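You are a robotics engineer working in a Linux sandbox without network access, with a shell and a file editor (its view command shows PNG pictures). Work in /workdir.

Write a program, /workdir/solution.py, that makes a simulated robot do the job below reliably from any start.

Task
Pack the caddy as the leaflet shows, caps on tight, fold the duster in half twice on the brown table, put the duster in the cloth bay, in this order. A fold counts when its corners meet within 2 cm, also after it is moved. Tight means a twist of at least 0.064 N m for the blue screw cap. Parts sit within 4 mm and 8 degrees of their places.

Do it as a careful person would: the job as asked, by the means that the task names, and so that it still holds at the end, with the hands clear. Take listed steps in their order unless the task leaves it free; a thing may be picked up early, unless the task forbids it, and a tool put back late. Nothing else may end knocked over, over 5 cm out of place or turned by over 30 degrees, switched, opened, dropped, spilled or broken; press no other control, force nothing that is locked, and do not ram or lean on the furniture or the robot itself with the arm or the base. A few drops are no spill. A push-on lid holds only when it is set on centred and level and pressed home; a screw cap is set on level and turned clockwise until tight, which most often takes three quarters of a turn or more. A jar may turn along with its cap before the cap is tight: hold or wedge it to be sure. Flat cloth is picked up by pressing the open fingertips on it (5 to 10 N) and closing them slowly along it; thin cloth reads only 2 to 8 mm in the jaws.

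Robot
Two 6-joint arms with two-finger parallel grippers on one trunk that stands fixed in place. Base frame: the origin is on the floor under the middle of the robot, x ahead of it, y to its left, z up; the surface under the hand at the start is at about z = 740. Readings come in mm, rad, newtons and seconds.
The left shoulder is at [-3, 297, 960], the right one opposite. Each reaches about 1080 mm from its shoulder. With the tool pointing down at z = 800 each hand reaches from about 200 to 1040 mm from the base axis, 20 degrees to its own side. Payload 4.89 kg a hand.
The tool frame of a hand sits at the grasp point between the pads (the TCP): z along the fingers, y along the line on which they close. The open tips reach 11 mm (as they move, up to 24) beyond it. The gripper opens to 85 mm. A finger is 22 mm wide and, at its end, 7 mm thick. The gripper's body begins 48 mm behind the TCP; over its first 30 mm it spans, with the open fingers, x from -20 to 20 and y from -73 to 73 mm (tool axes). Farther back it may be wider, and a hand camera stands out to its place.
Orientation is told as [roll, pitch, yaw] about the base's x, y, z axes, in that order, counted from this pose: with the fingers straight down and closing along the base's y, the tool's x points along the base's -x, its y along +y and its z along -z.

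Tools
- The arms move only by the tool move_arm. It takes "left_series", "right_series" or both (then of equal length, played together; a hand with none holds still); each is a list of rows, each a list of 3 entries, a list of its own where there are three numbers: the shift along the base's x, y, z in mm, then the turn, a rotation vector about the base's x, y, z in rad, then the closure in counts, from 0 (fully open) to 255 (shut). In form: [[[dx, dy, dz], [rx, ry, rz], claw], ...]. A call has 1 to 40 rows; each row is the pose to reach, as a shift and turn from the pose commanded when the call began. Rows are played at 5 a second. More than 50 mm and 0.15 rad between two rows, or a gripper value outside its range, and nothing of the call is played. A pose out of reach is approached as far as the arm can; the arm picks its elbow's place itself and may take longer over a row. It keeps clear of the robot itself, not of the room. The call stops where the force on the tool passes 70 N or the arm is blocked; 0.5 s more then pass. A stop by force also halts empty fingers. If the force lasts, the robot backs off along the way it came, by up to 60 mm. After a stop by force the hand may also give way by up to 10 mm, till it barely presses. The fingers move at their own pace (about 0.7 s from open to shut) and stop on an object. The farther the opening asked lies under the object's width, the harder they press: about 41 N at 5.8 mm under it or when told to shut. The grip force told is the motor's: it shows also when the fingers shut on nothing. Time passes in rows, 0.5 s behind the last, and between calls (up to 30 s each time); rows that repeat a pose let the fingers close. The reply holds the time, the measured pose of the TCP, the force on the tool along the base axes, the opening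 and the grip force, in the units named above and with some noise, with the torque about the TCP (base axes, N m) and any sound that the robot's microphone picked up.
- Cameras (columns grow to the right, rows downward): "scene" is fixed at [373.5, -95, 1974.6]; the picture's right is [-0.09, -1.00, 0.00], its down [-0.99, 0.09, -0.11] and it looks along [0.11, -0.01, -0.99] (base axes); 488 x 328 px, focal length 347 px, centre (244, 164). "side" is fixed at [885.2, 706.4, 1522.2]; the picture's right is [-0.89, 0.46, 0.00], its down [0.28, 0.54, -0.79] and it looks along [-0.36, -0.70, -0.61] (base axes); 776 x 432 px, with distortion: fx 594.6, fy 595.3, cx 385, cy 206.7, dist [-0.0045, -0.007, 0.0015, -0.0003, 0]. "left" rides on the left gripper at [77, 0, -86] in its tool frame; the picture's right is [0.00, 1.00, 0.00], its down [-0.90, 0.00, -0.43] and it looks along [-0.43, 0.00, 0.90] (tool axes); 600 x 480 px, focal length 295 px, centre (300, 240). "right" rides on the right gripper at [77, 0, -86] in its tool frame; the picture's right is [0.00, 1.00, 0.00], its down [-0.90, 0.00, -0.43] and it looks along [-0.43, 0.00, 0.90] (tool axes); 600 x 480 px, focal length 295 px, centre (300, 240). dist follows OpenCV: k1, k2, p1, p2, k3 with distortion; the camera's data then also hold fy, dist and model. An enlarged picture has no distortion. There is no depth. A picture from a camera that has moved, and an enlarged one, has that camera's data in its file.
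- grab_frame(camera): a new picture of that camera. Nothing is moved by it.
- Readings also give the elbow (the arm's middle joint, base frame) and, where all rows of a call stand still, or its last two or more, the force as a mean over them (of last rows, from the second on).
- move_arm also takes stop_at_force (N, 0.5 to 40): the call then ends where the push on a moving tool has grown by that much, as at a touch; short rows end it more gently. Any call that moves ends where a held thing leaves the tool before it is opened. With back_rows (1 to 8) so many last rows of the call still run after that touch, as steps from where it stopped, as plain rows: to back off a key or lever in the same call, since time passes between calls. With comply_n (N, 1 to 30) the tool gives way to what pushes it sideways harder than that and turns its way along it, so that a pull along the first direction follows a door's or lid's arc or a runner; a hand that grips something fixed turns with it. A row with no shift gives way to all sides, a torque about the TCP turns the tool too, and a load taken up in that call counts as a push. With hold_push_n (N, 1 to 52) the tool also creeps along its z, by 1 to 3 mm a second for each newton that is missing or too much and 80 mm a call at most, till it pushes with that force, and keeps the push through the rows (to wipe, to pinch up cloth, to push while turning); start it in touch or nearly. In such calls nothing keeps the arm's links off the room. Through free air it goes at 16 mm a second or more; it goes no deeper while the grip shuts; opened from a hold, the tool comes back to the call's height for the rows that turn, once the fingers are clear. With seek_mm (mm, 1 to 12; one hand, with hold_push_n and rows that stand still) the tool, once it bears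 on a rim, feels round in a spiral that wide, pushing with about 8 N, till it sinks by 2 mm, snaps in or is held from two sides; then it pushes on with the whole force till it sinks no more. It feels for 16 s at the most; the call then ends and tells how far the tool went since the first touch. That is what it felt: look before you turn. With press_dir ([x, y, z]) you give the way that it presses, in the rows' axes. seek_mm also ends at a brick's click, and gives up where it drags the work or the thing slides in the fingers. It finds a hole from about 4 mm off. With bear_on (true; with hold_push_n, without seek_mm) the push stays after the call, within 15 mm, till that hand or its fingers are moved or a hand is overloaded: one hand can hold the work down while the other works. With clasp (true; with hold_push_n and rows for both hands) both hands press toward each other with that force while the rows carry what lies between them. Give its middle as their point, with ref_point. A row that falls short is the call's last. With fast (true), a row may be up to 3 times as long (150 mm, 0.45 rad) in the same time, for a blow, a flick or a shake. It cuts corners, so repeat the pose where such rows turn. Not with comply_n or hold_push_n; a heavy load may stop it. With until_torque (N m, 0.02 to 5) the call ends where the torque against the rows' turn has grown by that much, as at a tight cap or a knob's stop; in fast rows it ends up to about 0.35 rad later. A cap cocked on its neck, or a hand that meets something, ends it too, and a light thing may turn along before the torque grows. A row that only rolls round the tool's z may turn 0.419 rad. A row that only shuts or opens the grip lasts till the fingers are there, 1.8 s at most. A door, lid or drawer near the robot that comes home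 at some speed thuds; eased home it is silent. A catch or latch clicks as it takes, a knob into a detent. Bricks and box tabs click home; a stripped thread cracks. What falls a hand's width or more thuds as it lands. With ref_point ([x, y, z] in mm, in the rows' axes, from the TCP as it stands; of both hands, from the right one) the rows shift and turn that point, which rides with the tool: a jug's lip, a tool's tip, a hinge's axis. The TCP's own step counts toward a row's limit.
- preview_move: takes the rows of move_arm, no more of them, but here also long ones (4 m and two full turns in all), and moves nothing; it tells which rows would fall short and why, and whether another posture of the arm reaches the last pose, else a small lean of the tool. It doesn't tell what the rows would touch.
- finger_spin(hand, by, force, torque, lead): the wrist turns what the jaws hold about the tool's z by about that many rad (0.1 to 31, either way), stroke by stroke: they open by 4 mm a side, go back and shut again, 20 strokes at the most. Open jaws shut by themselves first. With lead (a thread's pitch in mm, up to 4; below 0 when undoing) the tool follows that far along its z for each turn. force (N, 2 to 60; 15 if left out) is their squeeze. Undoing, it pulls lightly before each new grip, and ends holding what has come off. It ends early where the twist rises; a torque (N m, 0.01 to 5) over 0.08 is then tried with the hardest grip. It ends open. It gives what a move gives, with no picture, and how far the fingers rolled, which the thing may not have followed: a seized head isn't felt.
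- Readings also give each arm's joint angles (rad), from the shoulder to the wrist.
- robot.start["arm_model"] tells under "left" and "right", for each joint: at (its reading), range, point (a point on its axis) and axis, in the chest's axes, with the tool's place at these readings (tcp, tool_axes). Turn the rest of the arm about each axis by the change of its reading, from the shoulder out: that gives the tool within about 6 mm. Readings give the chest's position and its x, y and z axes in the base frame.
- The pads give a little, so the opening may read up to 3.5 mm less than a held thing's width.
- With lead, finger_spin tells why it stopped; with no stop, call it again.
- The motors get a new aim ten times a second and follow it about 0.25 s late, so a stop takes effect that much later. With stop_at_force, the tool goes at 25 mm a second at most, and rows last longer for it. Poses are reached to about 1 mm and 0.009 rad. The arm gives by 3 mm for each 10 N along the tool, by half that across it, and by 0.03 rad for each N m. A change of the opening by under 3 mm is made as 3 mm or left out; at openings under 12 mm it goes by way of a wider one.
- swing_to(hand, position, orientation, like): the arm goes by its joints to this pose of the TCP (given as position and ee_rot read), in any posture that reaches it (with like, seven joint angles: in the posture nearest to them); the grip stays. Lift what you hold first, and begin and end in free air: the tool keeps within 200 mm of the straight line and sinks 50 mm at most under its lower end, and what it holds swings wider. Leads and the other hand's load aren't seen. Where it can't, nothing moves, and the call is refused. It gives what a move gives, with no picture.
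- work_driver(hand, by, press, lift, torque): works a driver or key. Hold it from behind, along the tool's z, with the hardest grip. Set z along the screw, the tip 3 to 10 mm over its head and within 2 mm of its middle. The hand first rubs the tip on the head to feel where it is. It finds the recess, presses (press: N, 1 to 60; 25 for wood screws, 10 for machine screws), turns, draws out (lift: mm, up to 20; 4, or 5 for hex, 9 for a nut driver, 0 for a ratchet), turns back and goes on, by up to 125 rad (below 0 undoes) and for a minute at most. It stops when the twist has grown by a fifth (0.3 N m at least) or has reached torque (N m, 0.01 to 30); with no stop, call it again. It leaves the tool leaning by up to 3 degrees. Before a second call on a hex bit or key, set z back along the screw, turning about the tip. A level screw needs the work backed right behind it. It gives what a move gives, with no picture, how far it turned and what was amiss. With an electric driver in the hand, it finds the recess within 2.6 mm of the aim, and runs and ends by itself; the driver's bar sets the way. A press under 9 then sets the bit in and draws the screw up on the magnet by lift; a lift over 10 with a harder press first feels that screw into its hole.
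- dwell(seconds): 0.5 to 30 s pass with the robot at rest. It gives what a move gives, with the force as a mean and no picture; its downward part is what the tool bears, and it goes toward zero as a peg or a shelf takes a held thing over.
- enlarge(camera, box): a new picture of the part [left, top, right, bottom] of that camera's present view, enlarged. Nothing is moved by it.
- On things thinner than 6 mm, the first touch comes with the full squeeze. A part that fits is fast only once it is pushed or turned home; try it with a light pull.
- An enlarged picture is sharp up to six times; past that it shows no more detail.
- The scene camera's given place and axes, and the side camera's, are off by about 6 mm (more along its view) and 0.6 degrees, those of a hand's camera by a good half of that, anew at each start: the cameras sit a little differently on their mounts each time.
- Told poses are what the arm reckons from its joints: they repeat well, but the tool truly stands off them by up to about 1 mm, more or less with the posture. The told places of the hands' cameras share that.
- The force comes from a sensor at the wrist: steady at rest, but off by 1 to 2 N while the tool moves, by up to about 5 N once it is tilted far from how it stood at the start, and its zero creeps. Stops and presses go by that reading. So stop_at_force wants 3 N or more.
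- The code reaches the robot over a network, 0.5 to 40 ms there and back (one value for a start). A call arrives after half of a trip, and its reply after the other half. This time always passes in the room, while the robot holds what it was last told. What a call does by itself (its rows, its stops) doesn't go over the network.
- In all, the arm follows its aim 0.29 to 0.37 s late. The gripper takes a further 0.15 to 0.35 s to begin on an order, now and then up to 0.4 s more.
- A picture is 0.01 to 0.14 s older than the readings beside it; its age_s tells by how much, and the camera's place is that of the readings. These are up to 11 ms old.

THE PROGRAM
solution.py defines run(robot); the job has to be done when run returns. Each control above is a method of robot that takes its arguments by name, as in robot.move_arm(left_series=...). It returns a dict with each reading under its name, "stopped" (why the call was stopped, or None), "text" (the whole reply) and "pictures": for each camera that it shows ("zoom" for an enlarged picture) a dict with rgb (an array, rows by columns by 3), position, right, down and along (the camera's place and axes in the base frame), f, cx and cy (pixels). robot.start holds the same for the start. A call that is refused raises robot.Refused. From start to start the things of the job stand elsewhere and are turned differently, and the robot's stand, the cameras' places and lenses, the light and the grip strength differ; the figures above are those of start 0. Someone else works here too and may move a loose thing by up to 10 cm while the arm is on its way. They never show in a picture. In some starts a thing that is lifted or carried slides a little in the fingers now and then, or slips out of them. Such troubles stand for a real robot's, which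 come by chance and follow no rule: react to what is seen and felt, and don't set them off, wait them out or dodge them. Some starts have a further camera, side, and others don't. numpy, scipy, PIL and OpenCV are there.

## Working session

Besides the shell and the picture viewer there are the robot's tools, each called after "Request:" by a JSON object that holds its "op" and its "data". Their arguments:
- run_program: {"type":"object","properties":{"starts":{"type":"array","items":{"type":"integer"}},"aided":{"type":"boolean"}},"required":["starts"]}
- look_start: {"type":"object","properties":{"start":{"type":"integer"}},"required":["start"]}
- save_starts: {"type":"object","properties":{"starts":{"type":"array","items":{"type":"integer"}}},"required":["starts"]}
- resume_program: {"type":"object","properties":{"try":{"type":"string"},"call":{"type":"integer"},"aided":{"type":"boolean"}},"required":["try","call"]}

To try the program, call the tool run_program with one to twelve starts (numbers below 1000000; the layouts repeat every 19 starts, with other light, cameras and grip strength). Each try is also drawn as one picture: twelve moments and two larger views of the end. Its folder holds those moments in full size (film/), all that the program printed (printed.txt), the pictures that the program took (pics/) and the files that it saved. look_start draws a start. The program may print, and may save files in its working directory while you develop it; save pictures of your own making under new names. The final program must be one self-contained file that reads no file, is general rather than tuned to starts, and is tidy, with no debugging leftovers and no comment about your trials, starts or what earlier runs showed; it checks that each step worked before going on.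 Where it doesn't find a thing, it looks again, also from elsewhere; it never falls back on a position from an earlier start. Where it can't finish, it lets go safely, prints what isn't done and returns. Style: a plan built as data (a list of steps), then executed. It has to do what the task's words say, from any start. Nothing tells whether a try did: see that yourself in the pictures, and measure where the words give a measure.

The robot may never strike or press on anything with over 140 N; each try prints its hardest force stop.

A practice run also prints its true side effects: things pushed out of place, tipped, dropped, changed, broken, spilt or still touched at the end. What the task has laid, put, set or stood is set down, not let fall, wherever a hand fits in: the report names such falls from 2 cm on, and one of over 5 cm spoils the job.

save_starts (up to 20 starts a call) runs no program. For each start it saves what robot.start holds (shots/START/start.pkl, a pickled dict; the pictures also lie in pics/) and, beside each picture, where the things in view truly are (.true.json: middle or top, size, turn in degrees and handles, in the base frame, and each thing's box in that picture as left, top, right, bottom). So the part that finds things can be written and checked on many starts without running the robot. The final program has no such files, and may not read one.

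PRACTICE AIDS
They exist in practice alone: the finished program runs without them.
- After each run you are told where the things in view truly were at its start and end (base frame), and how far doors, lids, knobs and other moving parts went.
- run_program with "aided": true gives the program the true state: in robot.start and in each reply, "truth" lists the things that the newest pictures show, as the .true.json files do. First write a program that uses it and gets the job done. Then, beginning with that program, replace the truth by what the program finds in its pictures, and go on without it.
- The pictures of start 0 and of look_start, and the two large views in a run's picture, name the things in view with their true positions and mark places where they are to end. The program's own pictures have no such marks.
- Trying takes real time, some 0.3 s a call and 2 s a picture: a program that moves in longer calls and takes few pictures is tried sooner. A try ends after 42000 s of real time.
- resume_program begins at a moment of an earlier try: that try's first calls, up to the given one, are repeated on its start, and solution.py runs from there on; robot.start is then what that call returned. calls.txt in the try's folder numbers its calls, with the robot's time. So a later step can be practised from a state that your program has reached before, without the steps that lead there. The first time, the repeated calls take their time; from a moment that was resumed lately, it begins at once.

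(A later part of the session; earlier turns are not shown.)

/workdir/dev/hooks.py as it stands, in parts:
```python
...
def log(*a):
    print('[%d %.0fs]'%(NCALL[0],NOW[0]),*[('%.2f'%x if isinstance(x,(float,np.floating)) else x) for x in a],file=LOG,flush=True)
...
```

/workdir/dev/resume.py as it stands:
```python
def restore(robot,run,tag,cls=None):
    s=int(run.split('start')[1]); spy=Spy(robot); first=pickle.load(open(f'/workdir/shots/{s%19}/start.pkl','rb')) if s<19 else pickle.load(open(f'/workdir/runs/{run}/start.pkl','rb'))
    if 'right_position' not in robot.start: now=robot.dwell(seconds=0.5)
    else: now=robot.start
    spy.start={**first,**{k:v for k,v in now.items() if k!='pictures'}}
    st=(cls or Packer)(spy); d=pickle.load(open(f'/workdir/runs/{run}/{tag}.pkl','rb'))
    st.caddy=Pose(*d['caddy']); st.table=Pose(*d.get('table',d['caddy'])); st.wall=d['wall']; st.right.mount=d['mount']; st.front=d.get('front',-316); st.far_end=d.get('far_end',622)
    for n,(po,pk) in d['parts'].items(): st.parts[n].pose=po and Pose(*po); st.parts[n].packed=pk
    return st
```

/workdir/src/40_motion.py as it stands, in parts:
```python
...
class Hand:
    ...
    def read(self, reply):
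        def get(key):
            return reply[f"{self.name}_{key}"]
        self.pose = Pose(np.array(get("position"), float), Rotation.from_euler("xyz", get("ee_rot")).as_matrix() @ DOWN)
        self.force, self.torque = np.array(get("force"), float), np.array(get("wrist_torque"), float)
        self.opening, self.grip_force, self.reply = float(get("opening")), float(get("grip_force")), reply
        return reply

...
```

View /workdir/runs/059_start54/film.png

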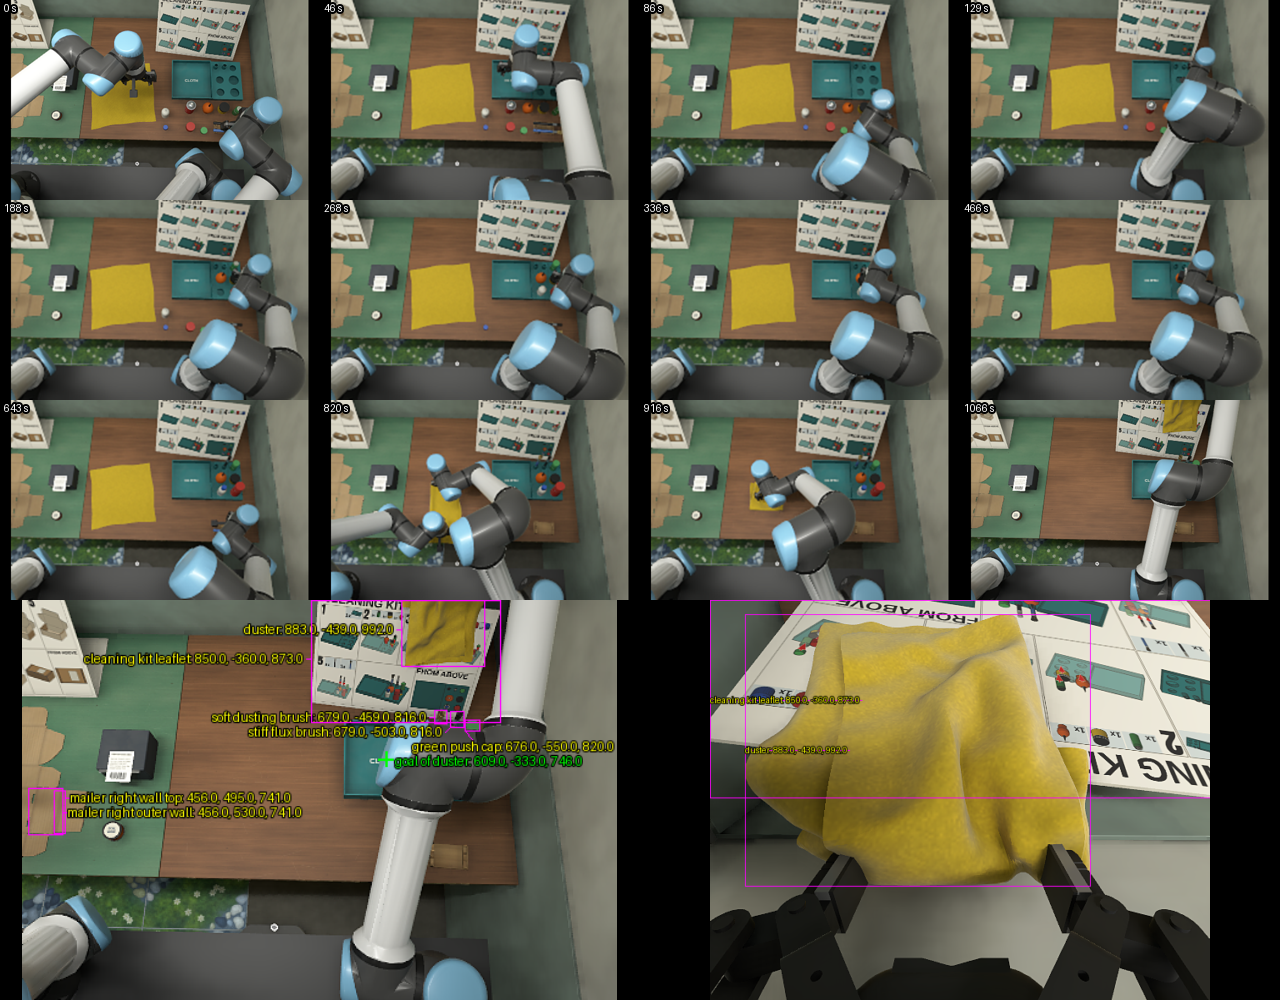

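```bash
cd /workdir && cat > tools/f6.py <<'E'
import sys,glob,re,numpy as np
num=lambda s:[float(x) for x in re.findall(r'-?\d+\.?\d*',s)]
rows=[]
for pre in sys.argv[1:]:
  for r in sorted(glob.glob(f'/workdir/runs/{pre}_*')):
    try: L=open(r+'/log.txt').read().split('\n')
    except Exception: continue
    I=[i for i,l in enumerate(L) if '] P down' in l]
    if not I: continue
    i=I[0]; b=[l for l in L[:i] if '## seen' in l][-1]; a=[l for l in L[i:] if '## seen' in l][0]
    hk=[l for l in L[:i] if '] hook ' in l][-1]; tilt=round(np.degrees(np.arccos(-num(hk.split(' z ')[1])[2])))
    hw=[num(l.split('hooked')[1]) for l in L[:i] if 'hooked' in l][-1]
    def cs(l): v=np.array(num(l.split(' c1 ')[1])[:12]).reshape(4,3); return v[0],v[1:]
    (b1,br),(d1,dr),(a1,ar)=cs(b),cs(L[i]),cs(a); R=np.array(num(L[i].split(' R ')[1])[:3])
    f=lambda v:','.join('%3d'%x for x in v)
    rows.append((tilt,r.split('/')[-1].replace('start','')+' t%d w%.0f,%.0f'%(tilt,*hw)+' c3-c0 '+f((br[1]-br[2])[:2])+' |drag '+f((d1-b1)[:2])+' |R '+f(R[:2])+' |c3-R '+f(dr[1]-R)+' c0-R '+f(dr[2]-R)+' |flop '+f((ar[1]-dr[1])[:2])+' '+f((ar[2]-dr[2])[:2])+' |end '+' '.join(f(x[:2]) for x in ar)))
for t,s in sorted(rows): print(s)
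E
python tools/f6.py 049 057 058 059
```

```text
058_26 t30 w4,2 c3-c0  12,  1 |drag  -9,  1 |R  -5, 28 |c3-R -21,-23, 22 c0-R   2,-24, 20 |flop  24,-15  12,-10 |end   5,  1  -2,-10   9, -6
059_40 t30 w4,3 c3-c0  10,  2 |drag  -7,  1 |R  -9, 30 |c3-R  -9,-26, 22 c0-R   6,-24, 21 |flop  24,-10  11,-12 |end   1, -1   6, -6   8, -6
059_45 t30 w3,3 c3-c0  12, -1 |drag -14,  1 |R   1, 26 |c3-R -15,-19, 17 c0-R   6,-13, 11 |flop  25, -7   5, -7 |end   7,  1  11,  0  12,  6
059_48 t30 w4,2 c3-c0   8,  1 |drag  -9,  1 |R  -7, 28 |c3-R -10,-27, 23 c0-R   4,-23, 21 |flop  17, -9  17,-10 |end   5, -2   0, -8  14, -5
059_54 t30 w8,2 c3-c0   6,  2 |drag  -8,  2 |R  -9, 21 |c3-R -10,-27, 22 c0-R   3,-23, 20 |flop  30,-10  15,-13 |end   1, -6  11,-16   9,-15
059_59 t30 w4,2 c3-c0   6,  1 |drag -13,  1 |R  -9, 26 |c3-R  -5,-23, 19 c0-R   6,-20, 17 |flop  13,-14  12,-13 |end   2, -5  -1,-11   9, -7
059_64 t30 w3,2 c3-c0  13, -5 |drag -21, -2 |R  11, 29 |c3-R -17,-24, 21 c0-R   4,-19, 16 |flop  20, -8  12, -2 |end  10,  3  14, -3  27,  8
049_20 t40 w3,3 c3-c0   4,  3 |drag  -6,  2 |R -15, 21 |c3-R  -1,-24, 19 c0-R   7,-23, 20 |flop  17, -6   8, -9 |end  -4, -8   1, -9   0,-11
049_24 t40 w4,2 c3-c0   9,  4 |drag  -6, -1 |R -11, 31 |c3-R  -4,-23, 19 c0-R   7,-21, 19 |flop  17, -8   8,-10 |end   4,  0   2,  0   4,  0
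057_39 t40 w3,3 c3-c0   5,  3 |drag  -7, -2 |R -10, 25 |c3-R  -5,-23, 17 c0-R   4,-22, 18 |flop  19, -5   9,-11 |end  -1, -7   4, -3   3, -8
057_43 t40 w3,3 c3-c0   9,  1 |drag  -8,  1 |R -10, 25 |c3-R  -6,-20, 16 c0-R   5,-19, 17 |flop  18, -6   7,-10 |end   2, -2   2, -1   2, -4
059_58 t40 w8,2 c3-c0   6,  3 |drag  -6,  0 |R  -8, 28 |c3-R  -7,-22, 18 c0-R   4,-21, 18 |flop  22, -5  10, -8 |end   1, -5   7,  1   6, -1
059_62 t40 w3,2 c3-c0  12,  1 |drag  -8,  0 |R  -4, 28 |c3-R -10,-25, 20 c0-R   6,-20, 16 |flop  18, -8  11, -6 |end   6,  1   4, -5  13,  2
049_22 t50 w8,2 c3-c0   1,  2 |drag  -9, -4 |R  -9, 19 |c3-R  -2,-22, 18 c0-R   3,-22, 19 |flop  16, -7  10,-10 |end  -1,-11   5,-10   4,-13
049_23 t50 w2,2 c3-c0   6,  1 |drag  -8, -2 |R  -7, 24 |c3-R  -4,-20, 17 c0-R   6,-20, 19 |flop  14, -7   6, -8 |end   2, -6   3, -3   5, -4
049_27 t50 w2,3 c3-c0   3,  4 |drag  -7, -2 |R -13, 23 |c3-R   2,-17, 14 c0-R   6,-21, 18 |flop  14, -5   7, -9 |end  -3, -9   3,  1   0, -7
049_31 t50 w3,3 c3-c0   7,  0 |drag  -3, -1 |R -17, 25 |c3-R   0,-23, 19 c0-R  12,-18, 17 |flop  18, -6   9, -8 |end   4, -4   1, -4   4, -1
049_36 t50 w3,3 c3-c0   6, -1 |drag  -1,  0 |R -15, 23 |c3-R  -4,-22, 18 c0-R   7,-19, 17 |flop  19, -7   9, -8 |end   2, -7   0, -6   1, -4
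049_38 t50 w8,2 c3-c0   3,  3 |drag  -6, -2 |R -16, 20 |c3-R   4,-17, 14 c0-R   9,-20, 17 |flop  20, -4  14, -8 |end   0, -9   8, -1   7, -8
057_22 t50 w3,3 c3-c0   1,  7 |drag  -5, -1 |R -17, 18 |c3-R   4,-15, 11 c0-R   5,-22, 18 |flop  14, -2   7, -8 |end  -4,-10   1,  1  -5,-12
057_27 t50 w3,2 c3-c0   8,  5 |drag  -3,  0 |R -17, 26 |c3-R  -3,-19, 15 c0-R   6,-23, 19 |flop  15, -9   7,-12 |end  -3, -6  -5, -2  -4, -9
057_31 t50 w3,3 c3-c0   8,  3 |drag  -8, -2 |R  -9, 29 |c3-R  -3,-21, 17 c0-R   8,-21, 18 |flop  14, -5   6, -8 |end   2, -3   2,  3   5,  0
057_41 t50 w2,3 c3-c0   1,  7 |drag  -1, -1 |R -21, 22 |c3-R   6,-13, 10 c0-R   7,-21, 19 |flop  14, -1   8,-11 |end  -3, -7  -1,  8  -6,-10
057_44 t50 w2,3 c3-c0   4,  5 |drag  -4,  1 |R -13, 24 |c3-R   0,-15, 12 c0-R   5,-21, 18 |flop  14, -4   6,-10 |end  -1, -5   1,  5  -2, -7
057_55 t50 w9,2 c3-c0   9,  3 |drag  -5, -2 |R -12, 30 |c3-R  -7,-20, 17 c0-R   5,-22, 19 |flop  17, -8  10,-10 |end  -1, -2  -2,  2   3, -2
059_46 t50 w2,2 c3-c0   7,  0 |drag  -1,  1 |R -20, 23 |c3-R  -6,-23, 19 c0-R   6,-19, 17 |flop  17, -6   9, -8 |end   1, -8  -9, -6  -5, -4
059_57 t50 w2,2 c3-c0   9,  2 |drag  -3,  2 |R -16, 24 |c3-R  -8,-24, 20 c0-R   6,-24, 20 |flop  18, -8  11, -7 |end   0, -5  -6, -8   1, -7
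059_60 t50 w7,2 c3-c0   7,  3 |drag  -2,  1 |R -25, 29 |c3-R  -4,-23, 18 c0-R   8,-23, 19 |flop  27,-11  18,-17 |end   0, -4  -2, -5   1,-11
059_79 t50 w3,2 c3-c0   5,  3 |drag  -6,  1 |R -18, 24 |c3-R  -4,-22, 17 c0-R   7,-21, 18 |flop  11,-11  10,-12 |end  -3, -8 -11, -9  -1, -9
```

```bash
cd /workdir; ls; wc -l src/*.py; cat mk.sh mk2.sh
```

```text
dev
mk.sh
mk2.sh
pics
runs
shots
solution.py
src
start0
tools
view
   129 src/10_base.py
   198 src/20_shapes.py
   270 src/30_vision.py
   192 src/40_motion.py
   318 src/50_station.py
   507 src/60_packing.py
   445 src/70_duster.py
    50 src/90_plan.py
  2109 total
#!/bin/bash
# dev build: mk.sh <entry>
cd /workdir; cat src/[1-9]*.py dev/hooks.py dev/tr.py dev/resume.py dev/$1.py > solution.py; mkdir -p /tmp/ld; cd /tmp/ld; python -c "import runpy; runpy.run_path('/workdir/solution.py')['run']; print('loads')"
#!/bin/bash
# resume build: mk2.sh run state lo hi [entry]
cd /workdir; echo "$1 $2 $3 $4" > dev/where; cat src/[1-9]*.py dev/hooks.py dev/tr.py dev/resume.py dev/full.py dev/${5:-r1}.py > solution.py; mkdir -p /tmp/ld; cd /tmp/ld; python -c "import runpy; g=runpy.run_path('/workdir/solution.py'); print('loads',[p[0] for p in g['PLAN'][$3:$4]])"
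```

```bash
cd /workdir; cat src/70_duster.py
```

```text
# -------------------------------------------------------------------------------------- duster

SIDE = 323.0       # of the open duster
PRESS = 7.0        # of the fingertips on the cloth
OVERHANG = 18.0    # the duster's near edge is slid this far over the table's, so that a finger gets under its corners
HOOK_BITE = 25.0   # this much of a corner lies on the lower finger
CLOTH_FELT = 1.2   # jaws that are told to shut read more than this with cloth in them
LAY_TILT = 50.0    # of the tool, when it lays a corner down from the side
FIRST_FOLD_SHORT = (39.5, 60.5)  # the left and the right pinch open this far short of the near edge, as the hem unrolls
SECOND_FOLD_END = (-16.0, 3.5, 13.0)  # where the held corners are let go, from their places; they drop forward and outward
TOW_HEIGHT = 70.0                # of the held corners on their way to the bay
TOW_END = (42.0, -68.0, 14.0)    # where they are let go, from the middle of the bay's floor


@dataclass
class Sheet:
    """The duster as seen from above: its outline on the table, and its four outermost corners."""
    view: View
    outline: np.ndarray
    near_left: np.ndarray
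    near_right: np.ndarray
    far_right: np.ndarray
    far_left: np.ndarray

    @classmethod
    def of(cls, view, outline, table):
        yaw = (cv2.minAreaRect(table.into(outline)[:, :2].astype(np.float32))[2] + 45) % 90 - 45
        return cls(view, outline, *(outline[np.argmax(outline @ table.R @ heading(yaw + a))] for a in (135, -135, -45, 45)))

    @property
    def corners(self):
        return np.array([self.near_left, self.near_right, self.far_right, self.far_left])

    @property
    def middle(self):
        return self.corners.mean(axis=0)

    @property
    def ahead(self):
        return (self.far_left + self.far_right - self.near_left - self.near_right) / 2

    @property
    def leftward(self):
        return (self.far_left + self.near_left - self.far_right - self.near_right) / 2

    def measures(self, depth, width):
        """Whether it is about so deep and wide."""
        return abs(norm(self.ahead) - depth) < 28 and abs(norm(self.leftward) - width) < 28

    def edge(self, point, outward):
        """Where a finger's track through a point leaves the cloth."""
        offsets = self.outline - point
        on_track = np.abs(offsets @ np.cross(EZ, outward)) < PAD_HALF_WIDTH
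        return point + outward * (offsets[on_track] @ outward).max()

    def misfit(self, view):
        """The share of the outline at which a picture shows bare table inside it, or cloth outside it."""
        inward = 14 * unit(self.middle - self.outline)
        inside, outside = self.outline + inward, self.outline - inward
        seen = view.sees(inside) & view.sees(outside)
        wrong = view.shows("brown", inside) | view.shows("yellow", outside) & view.shows("yellow", outside + 25 * EZ)
        return wrong[seen].sum() / max(seen.sum(), 100)


def area_of(outline):
    return cv2.contourArea(outline[:, :2].astype(np.float32))


def play_together(hands, series, **options):
    reply = hands[0].robot.move_arm(**{hand.name + "_series": rows for hand, rows in zip(hands, series)}, **options)
    for hand in hands:
        hand.read(reply)
    return reply["stopped"]


def together(hands, paths, **options):
    """Take one hand or both along paths of equal length, 40 poses at most."""
    stopped = play_together(hands, [hand.rows(path) for hand, path in zip(hands, paths)], **options)
    if stopped and "left the tool" in stopped:  # the cloth has dropped off a finger: go on from the nearest pose
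        first = int(np.argmin([norm(pose.p - hands[0].pose.p) for pose in paths[0]]))
        stopped = play_together(hands, [hand.rows(path[first:]) for hand, path in zip(hands, paths)], **options)
    if stopped or any(norm((hand.pose.p - path[-1].p)[:2]) > 12 for hand, path in zip(hands, paths)):
        raise Failed(f"the hands did not get there: {stopped or 'out of reach'}")


def shift_together(hands, shift, step, rest=0):
    count = max(1, math.ceil(1.5 * norm(shift) / step))
    shares = np.r_[smooth(np.arange(1, count + 1) / count), np.ones(rest)]
    together(hands, [[hand.pose.shifted(s * shift) for s in shares] for hand in hands])


def camera_toward(direction):
    """Tool pointing down, with its camera on the side of a level direction."""
    return np.c_[direction, np.cross(-EZ, direction), -EZ]


def on_pad(point, R, opening):
    """The tool's pose with the tip of the pad of its lower finger at a point."""
    return Pose(point - R @ (0, -math.copysign(opening / 2, R[2, 1]), finger_reach(opening)), R)


def fingertips(hand):
    return hand.pose.out(EZ * finger_reach(hand.opening))


def move_upper_fingers(hands, tips, tools, openings):
    """Take the jaws through their openings, keeping the lower pads where they are."""
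    play_together(hands, [[hand.rows([on_pad(tip, R, max(w, 4))])[0][:2] + [hand.counts(w)] for w in widths]
                          for hand, tip, R, widths in zip(hands, tips, tools, openings)])
    for hand, widths in zip(hands, openings):
        hand.claw = hand.counts(widths[-1])


def check_cloth_held(hands):
    if min(hand.opening for hand in hands) < CLOTH_FELT:
        raise Failed("the duster is not in the jaws")


class Folder(Packer):
    """Folds the duster and lays it in the cloth bay.

    A pressed duster slides on the table with all its layers. So it is slid to where the hands can
    get at it: first square to the table, then twice with its loose corners over the front edge.
    """

    def __init__(self, robot):
        super().__init__(robot)
        self.hands = [self.left, self.right]
        self.duster_at = None  # where the duster's middle should be by now

    @property
    def bay(self):
        return self.caddy @ Pose(CADDY.BAY)

    @property
    def lane(self):
        """The table's y at which both hands have the same room, kept clear of the caddy and of the table's end."""
        return float(np.clip(self.table.into((self.table.p[0] + self.front, 0, 0))[1], 360, self.far_end - 160))

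    # ---- looking

    def duster_outline(self, view, height):
        """The outline of the largest yellow thing on the table in a picture, taken to be so high, or None."""
        mask = cv2.morphologyEx(view.mask("yellow").astype(np.uint8), cv2.MORPH_OPEN, np.ones((3, 3), np.uint8))
        mask = cv2.morphologyEx(mask, cv2.MORPH_CLOSE, np.ones((5, 5), np.uint8))
        outlines = [view.on_level(contour[:, 0] + 0.5, self.table_z + height) - EZ * height
                    for contour in cv2.findContours(mask, cv2.RETR_EXTERNAL, cv2.CHAIN_APPROX_NONE)[0]]
        return max((x for x in outlines if area_of(x) > 70 ** 2 and self.on_table(x.mean(axis=0), 0)), key=area_of, default=None)

    def spot_duster(self):
        """The duster's rough place from the camera overhead, or else the middle of the table's free part."""
        outline = self.duster_outline(View(self.robot.grab_frame(camera="scene")["pictures"]["scene"]), 1.0)
        if outline is None:
            return self.table.out((self.front + 0.75 * SIDE, (CADDY.HALF_Y + self.far_end) / 2, 0))
        return (outline.min(axis=0) + outline.max(axis=0)) / 2

    def overlook(self, points):
        """Poses of the right hand, the nearest first, from which its camera sees all these points."""
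        middle, poses = points.mean(axis=0), []
        for height, back, yaw, lean in itertools.product(range(260, 480, 30), range(-120, 121, 30), (0, 35, -35), (8, 20, -5)):
            R = self.table.R @ tool_axes(yaw, lean)
            pose = Pose(middle + EZ * height + back * unit(R[:, 0] * (1, 1, 0)), R)
            view = self.right.view_from(pose)
            if view.sees(points).all():
                poses.append((height + 0.8 * norm((view.eye - middle)[:2]) + abs(yaw), pose))
        poses = [pose for _, pose in sorted(poses, key=lambda option: option[0])]
        return [pose for pose, room in zip(poses, self.clearance(self.right, poses, 85.0)) if room > 15] if poses else []

    def find_duster(self, depth, width, height):
        """Measure the duster from above, expecting it to be so deep, wide and high. Looks again from elsewhere if need be."""
        for margin in (35, 50, 70, 20, 5, 100):
            if self.duster_at is None:
                self.duster_at = self.spot_duster()
            u, v = depth / 2 + margin, width / 2 + margin
            ring = [(-u, -v, 0), (u, -v, 0), (u, v, 0), (-u, v, 0)]
            border = stack([line(a, b, 12) for a, b in zip(ring, ring[1:] + ring[:1])])[0]
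            poses = self.overlook(Pose(self.duster_at, self.table.R).out(border))
            if not poses:
                continue
            self.travel(poses[0], opening=85, rest=3)
            view = self.right.look()
            outline = self.duster_outline(view, height)
            self.duster_at = None if outline is None else (outline.min(axis=0) + outline.max(axis=0)) / 2
            if outline is not None and view.sees(outline + 4 * unit(outline - self.duster_at) + EZ * height).all():
                return Sheet.of(view, outline, self.table)
        raise Failed("the duster was not found")

    def check_in_place(self, sheet):
        if sheet.misfit(self.right.look()) > 0.3:
            raise Failed("the duster has been moved")

    # ---- sliding

    def touch_down(self, sheet, grips, opening):
        """Press the fingertips on the cloth. The grips are (hand, the point between its tips, tool axes)."""
        hands = [hand for hand, _, _ in grips]
        for hand, point, R in reversed(grips):
            self.travel(Pose(point - R[:, 2] * finger_reach(opening) + EZ * 76, R), opening, hand, rest=0)
        self.check_in_place(sheet)
        shift_together(hands, -70 * EZ, 25, rest=2)
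        for _ in range(3):
            together(hands, [[hand.pose] * 6 for hand in hands], hold_push_n=PRESS, press_dir=[0, 0, -1])
            if min(hand.force[2] for hand in hands) > PRESS - 2:
                break
        return hands

    def two_grips(self, middle, reach):
        """Grips for both hands, so far to either side of a point: the left hand's is the way of reach."""
        return [(hand, middle + side * reach, camera_toward(side * unit(reach))) for hand, side in zip(self.hands, (1, -1))]

    def corner_grip(self, sheet, corner):
        """A grip for the right hand's open jaws, on the diagonal from a corner of the twice folded duster."""
        inward = unit(sheet.middle - corner)
        return [(self.right, corner + 95 * inward + 8 * EZ, camera_toward(np.cross(EZ, inward)))]

    def slide(self, sheet, grips, angle, shift):
        """Press on the cloth, turn it about its middle and shift it, never letting it hang far over the edge."""
        hands = self.touch_down(sheet, grips, 85.0 if len(grips) == 1 else 0.0)
        count, paths = min(39, math.ceil((norm(shift) + 130 * abs(angle)) / 7) + 2), [[] for _ in hands]
        for share in np.r_[smooth(np.arange(1, count + 1) / count), 1]:
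            spin = turn(EZ * angle * share)
            nearest = self.table.into((sheet.corners - sheet.middle) @ spin.T + sheet.middle + share * shift)[:, 0].min()
            aside = self.table.R[:, 0] * max(0.0, self.front - OVERHANG - 7 - nearest)
            for hand, path in zip(hands, paths):
                path.append(hand.pose.turned(spin, sheet.middle).shifted(share * shift + aside))
        together(hands, paths, hold_push_n=PRESS)
        shift_together(hands, 90 * EZ, 25)
        self.duster_at = sheet.middle + shift
        if self.left in hands:
            self.park_left()

    def slide_to_front(self, sheet, grips, edge, overhang, lane):
        """Slide the duster until an edge (its left end first) runs along the table's front edge, its middle at y = lane."""
        if CADDY.floor(self.caddy.into(sheet.middle)) > 0:
            raise Failed("the duster lies on the caddy")
        along = self.table.R.T @ (edge[0] - edge[1])
        angle, goal = math.atan2(along[0], along[1]), self.table.out((self.front - overhang, lane, 0))
        self.slide(sheet, grips, angle, goal - turn(EZ * angle) @ (np.mean(edge, axis=0) - sheet.middle) - sheet.middle)

    def line_up(self, size, grips_for, overhang, lane, tolerances):
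        """Slide the duster until its two near corners overhang as asked, within tolerances. Gives it as seen then."""
        for slack in (1, 1, 1.3, 1.6, 2):
            sheet = self.find_duster(*size)
            if not sheet.measures(*size[:2]):
                raise Failed("the duster does not lie as it should")
            near = self.table.into(sheet.corners[:2])
            if (np.abs(self.front - near[:, 0] - overhang) < slack * np.array(tolerances)).all() and abs(near[:, 1].mean() - lane) < 25:
                return sheet
            self.slide_to_front(sheet, grips_for(sheet), sheet.corners[:2], overhang, lane)
        raise Failed("the duster could not be lined up with the table's edge")

    # ---- the first fold

    def measure_table_end(self):
        sheet = self.find_duster(SIDE + 30, SIDE + 30, 1.0)
        self.far_end = self.table_edge([sheet.view], self.front + np.arange(20.0, 400, 8), np.arange(200.0, 800, 2), 1)

    def pinch(self, sheet, edges, way):
        """Pinch up the cloth at two points of its edge. The inner finger stays put while the outer one pushes the hem in."""
        opening, outside, across = 36.0, 3.0, np.cross(way, EZ)
        self.touch_down(sheet, [(hand, edge + way * (opening / 2 - outside), camera_toward(side * across))
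                                for hand, edge, side in zip(self.hands, edges, (1, -1))], opening)
        claws = np.r_[np.linspace(self.left.claw, 255, 9)[1:], 255, 255]
        rows = [[(way * min(i / 7, 1) * (opening / 2 + 1)).tolist(), [0, 0, 0], int(claw)] for i, claw in enumerate(claws)]
        play_together(self.hands, [rows, rows], hold_push_n=PRESS, press_dir=[0, 0, -1])
        self.left.claw = self.right.claw = 255
        check_cloth_held(self.hands)

    def first_fold(self):
        """Fold the far half onto the near half."""
        hands, inset, height = self.hands, 62.0, 16.0
        sheet = self.line_up((SIDE, SIDE, 1.0), lambda s: self.two_grips(s.middle - 0.42 * s.ahead, 0.33 * s.leftward),
                             -8, self.far_end - SIDE / 2 - 28, (12, 12))
        across = unit(sheet.far_left - sheet.far_right)
        way = np.cross(EZ, across)
        edges = [sheet.edge(point, -way) for point in (sheet.far_left - inset * across, sheet.far_right + inset * across)]
        places = [sheet.edge(point - 4 * across, way)
                  for point in (sheet.near_left - inset * across, sheet.near_right + inset * across)]
        self.pinch(sheet, edges, way)
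        paths = []
        for hand, place, short in zip(hands, places, FIRST_FOLD_SHORT):
            shift = place - way * short + EZ * height - fingertips(hand)
            paths.append([hand.pose.shifted(shift * smooth(t) + EZ * 100 * math.sin(math.pi * t) ** 0.9)
                          for t in np.linspace(0, 1, 24)[1:]])
        together(hands, paths)
        self.left.claw = self.right.claw = Hand.counts(16)
        shift_together(hands, 0 * EZ, 1, rest=4)
        shift_together(hands, 45 * way, 7, rest=1)
        shift_together(hands, 90 * EZ, 35)
        self.duster_at = sheet.middle - sheet.ahead / 4
        self.park_left()
        if not self.find_duster(SIDE / 2, SIDE, 4).measures(SIDE / 2, SIDE):
            raise Failed("the first fold did not come out right")

    # ---- the second fold

    def turn_strip(self):
        """Slide the once folded duster round, so that its left end overhangs the table's front edge."""
        sheet = self.find_duster(SIDE / 2, SIDE, 4)
        if norm(sheet.leftward) > norm(sheet.ahead):
            grips = self.two_grips(sheet.middle, 0.37 * sheet.leftward)
            self.slide_to_front(sheet, grips, (sheet.far_left, sheet.near_left), OVERHANG, self.lane)

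    def hook_poses(self, hand, hem, rolls, suits):
        """Tool axes, opening, and the way of the lower fingertip under a near corner, from the hand's own side."""
        options, inward = [], hand.inward
        for tilt, yaw, lean in itertools.product(range(30, 51, 5), (-20, -10, 0, 5, 10), (0, 5, 10, 15, 25)):
            R, depth = self.table.R @ tool_axes(inward * yaw, lean, inward * tilt), HOOK_BITE * math.cos(math.radians(tilt))
            opening = min(85.0, (depth + 22) / abs(R[2, 1]))
            tool, fingers = on_pad(np.zeros(3), self.table.R.T @ R, opening), finger_points(opening)
            balls = np.vstack([np.c_[fingers, np.zeros(len(fingers))], gripper_balls(opening)])
            for out in range(10, 22):
                if (box_distance(tool.out(balls[:, :3]), (out, -999, -999), (999, 999, depth)) - balls[:, 3]).min() > 1.5:
                    under = HOOK_BITE * math.sin(math.radians(tilt)) + 2
                    tips = self.table.out([(self.front - out, hem + inward * v, z) for v, z in (
                        (-18, 50), (-18, -depth), (under, -depth), (HOOK_BITE + 2, 1.5 + 0.2 * lean))])
                    options.append((tilt - 2 * out - 1.5 * lean - 0.6 * abs(yaw), R, opening, tips))
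                    break
        for (_, R, opening, tips), roll in itertools.product(sorted(options, key=lambda option: -option[0]), rolls):
            R = R @ turn(EZ * inward * math.radians(roll))
            poses = [on_pad(tip, R, opening) for tip in tips] + [on_pad(tips[-1], R, 4)]
            if hand.posture(np.array([pose.p for pose in poses]), np.array([R] * len(poses)))[2].all() and suits(hand, tips[-1], R):
                return R, opening, tips
        raise Failed("the hand cannot get under the duster")

    def hook(self, hand, sheet, rolls=(0,), suits=lambda hand, tip, R: True):
        """Put one finger under the overhanging corner on the hand's side, and shut the other finger on it."""
        outline = self.table.into(sheet.outline)
        hem = hand.inward * (hand.inward * outline[outline[:, 0] < self.front + 5, 1]).min()
        R, opening, tips = self.hook_poses(hand, hem, rolls, suits)
        self.travel(on_pad(tips[0], R, opening), opening, hand, rest=0)
        hand.go(on_pad(tips[1], R, opening).raised(self.table_z + 8 - tips[1][2]), step=20)
        if hand.creep(on_pad(tips[1], R, opening).p - hand.pose.p, 4, 8):
            self.front -= 3
            raise Failed("a finger has met the table's edge")
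        shares = np.r_[np.linspace(1, 2, 8), np.linspace(2, 3, 7)[1:], 3]
        together([hand], [[on_pad(np.array([np.interp(s, range(4), c) for c in tips.T]), R, opening) for s in shares]])
        move_upper_fingers([hand], [tips[-1]], [R], [np.r_[np.linspace(opening, 0, 9)[1:], 0, 0]])
        check_cloth_held([hand])

    def roll_over(self, hand, start, R, goal):
        """Poses that carry a corner, held from the side, in an arc to its place, turning it upside down."""
        ahead, roll = self.table.R[:, 0], hand.inward * math.pi * EZ
        mirrored = (np.eye(3) - 2 * np.outer(ahead, ahead)) @ R @ np.diag([1, -1, 1])
        closing = self.table.R @ tool_axes(0, 0, hand.inward * LAY_TILT)[:, 1]
        last = swing(mirrored[:, 1], np.sign(mirrored[:, 1] @ closing) * closing) @ mirrored
        rest, bulge = rotvec(last @ (R @ turn(roll)).T), 100 * EZ + 3 * hand.inward * self.table.R[:, 1]
        return [on_pad(start + (goal - start) * smooth(t) + bulge * math.sin(math.pi * t) ** 0.9,
                       turn(t * rest) @ R @ turn(t * roll), 0) for t in np.linspace(0, 1, 33)[1:]]

    def second_fold(self):
        """Fold the near half of the strip onto the far half, holding its end from both sides."""
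        hands, (ahead, left, _) = self.hands, self.table.R.T
        sheet = self.line_up((SIDE, SIDE / 2, 4), lambda s: self.two_grips(s.middle, -0.37 * s.ahead), OVERHANG, self.lane, (3.5, 3.5))
        ends = {self.left: (sheet.near_left, sheet.far_left), self.right: (sheet.near_right, sheet.far_right)}

        def place(hand, tip):
            near, far = ends[hand]
            offset = (tip - near) * (1, 1, 0)
            return far + offset - 2 * ahead * (offset @ ahead) + self.table.R @ SECOND_FOLD_END

        def suits(hand, tip, R):
            return self.clearance(hand, self.roll_over(hand, tip, R, place(hand, tip)), 4.0).min() > 4

        for hand in reversed(hands):  # one by one: there is no room between the corners for two open grippers
            self.hook(hand, sheet, (-180, 0, -170, -160), suits)
        goals = [place(hand, fingertips(hand)) for hand in hands]
        goals[0] = goals[1] + unit(goals[0] - goals[1]) * (norm(fingertips(self.left) - fingertips(self.right)) - 9)
        paths = [self.roll_over(hand, fingertips(hand), hand.pose.R, goal) for hand, goal in zip(hands, goals)]
        together(hands, [path[:25] for path in paths])
        together(hands, [path[25:] + path[-1:] for path in paths])
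        tools = [path[-1].R for path in paths]
        move_upper_fingers(hands, goals, tools, [(8, 14, 20, 20, 20)] * 2)
        together(hands, [[on_pad(goal + s * (8 * EZ - 45 * hand.inward * left), R, 20) for s in np.linspace(0, 1, 9)[1:]]
                         for hand, goal, R in zip(hands, goals, tools)])
        shift_together(hands, 90 * EZ, 35)
        self.duster_at = sheet.middle + sheet.ahead / 4
        self.park_left()
        if not self.find_duster(SIDE / 2, SIDE / 2, 4).measures(SIDE / 2, SIDE / 2):
            raise Failed("the second fold did not come out right")

    # ---- into the bay

    def turn_square(self):
        """Slide the folded duster round, so that its loose corners overhang the table's front edge."""
        sheet = self.find_duster(SIDE / 2, SIDE / 2, 4)
        edge = (sheet.near_right, sheet.far_right)
        self.slide_to_front(sheet, self.corner_grip(sheet, sheet.far_right), edge, OVERHANG + 4, self.lane + 40)

    def tow(self):
        """Draw the duster by its held corners along the bay's diagonal, into the bay's far right corner."""
        hand, bay = self.right, self.bay
        start, end = hand.pose.out(EZ * finger_reach(0)), bay.out(TOW_END)
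        controls = np.array([start, bay.out((self.table.into(start)[0] + 10, 75, 0)), end - bay.R @ (160, -160, 0), end])
        t = np.linspace(0, 1, 400)[:, None]
        curve = sum(math.comb(3, i) * t ** i * (1 - t) ** (3 - i) * point for i, point in enumerate(controls))
        along = np.r_[0, np.cumsum(np.linalg.norm(np.diff(curve, axis=0), axis=1))]
        curve[:, 2] = np.interp(along, (0, 70, along[-1] - 90, along[-1]), (start[2], *[self.table_z + TOW_HEIGHT] * 2, end[2]))
        ends = [bay.R @ tool_axes(yaw, -lean) for lean in range(0, 36, 5) for yaw in (90, 75, 60)]
        room = self.clearance(hand, [on_pad(end, R, 0) for R in ends], 0.0)
        last, poses = ends[int(np.argmax(np.minimum(room, 8)))], []
        for s in smooth(np.linspace(0, 1, 65)[1:]) * along[-1]:
            upright = turn(smooth(min(s / 100, 1)) * rotvec(self.table.R @ DOWN @ hand.pose.R.T)) @ hand.pose.R
            R = turn(smooth(np.clip((s - 40) / (0.6 * along[-1]), 0, 1)) * rotvec(last @ DOWN.T @ self.table.R.T)) @ upright
            poses.append(on_pad(curve[np.searchsorted(along, s - 1e-6)], R, 0))
        together([hand], [poses[:40]])
        together([hand], [poses[40:] + poses[-1:]])

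    def stow_duster(self):
        """Take the duster by its four corners, and lay it in the cloth bay."""
        hand = self.right
        if not self.caddy_in_place(self.look_from(*CADDY_VIEWS[0]), self.things()):
            self.find_caddy_again()
        self.hook(hand, self.line_up((SIDE / 2, SIDE / 2, 4), lambda s: self.corner_grip(s, s.near_right),
                                     OVERHANG + 4, self.lane + 40, (15, 3.5)))
        self.tow()
        hand.set_opening(36)
        hand.go(hand.pose.shifted(self.bay.R @ (10, 0, 25)), step=6)
        hand.go(hand.pose.raised(130))
        self.duster_at = self.bay.p

    def settle_duster(self):
        """Slide the duster to the middle of the bay, if it reaches onto the rim."""
        for _ in range(3):
            sheet = self.find_duster(SIDE / 2, SIDE / 2, 10)
            outline = self.bay.into(sheet.outline) * (1, 1, 0)
            if np.abs(outline).max() < 104:
                return
            if CADDY.floor(self.caddy.into(sheet.middle)) == 0:
                break
            shift = self.bay.R @ (outline.min(axis=0) + outline.max(axis=0)) / -2
            self.slide(sheet, [(self.right, sheet.middle + 14 * EZ, self.bay.R @ DOWN)], 0.0, shift)
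        raise Failed("the duster does not lie within the bay")

    def recover(self):
        """After a step has gone wrong: let go of the cloth, or put down the part that is held, and get clear."""
        if self.table is None:
            return
        if not self.held:
            for hand in self.hands:
                hand.set_opening(max(hand.opening, 20.0))
            self.park_left()
        super().recover()
```

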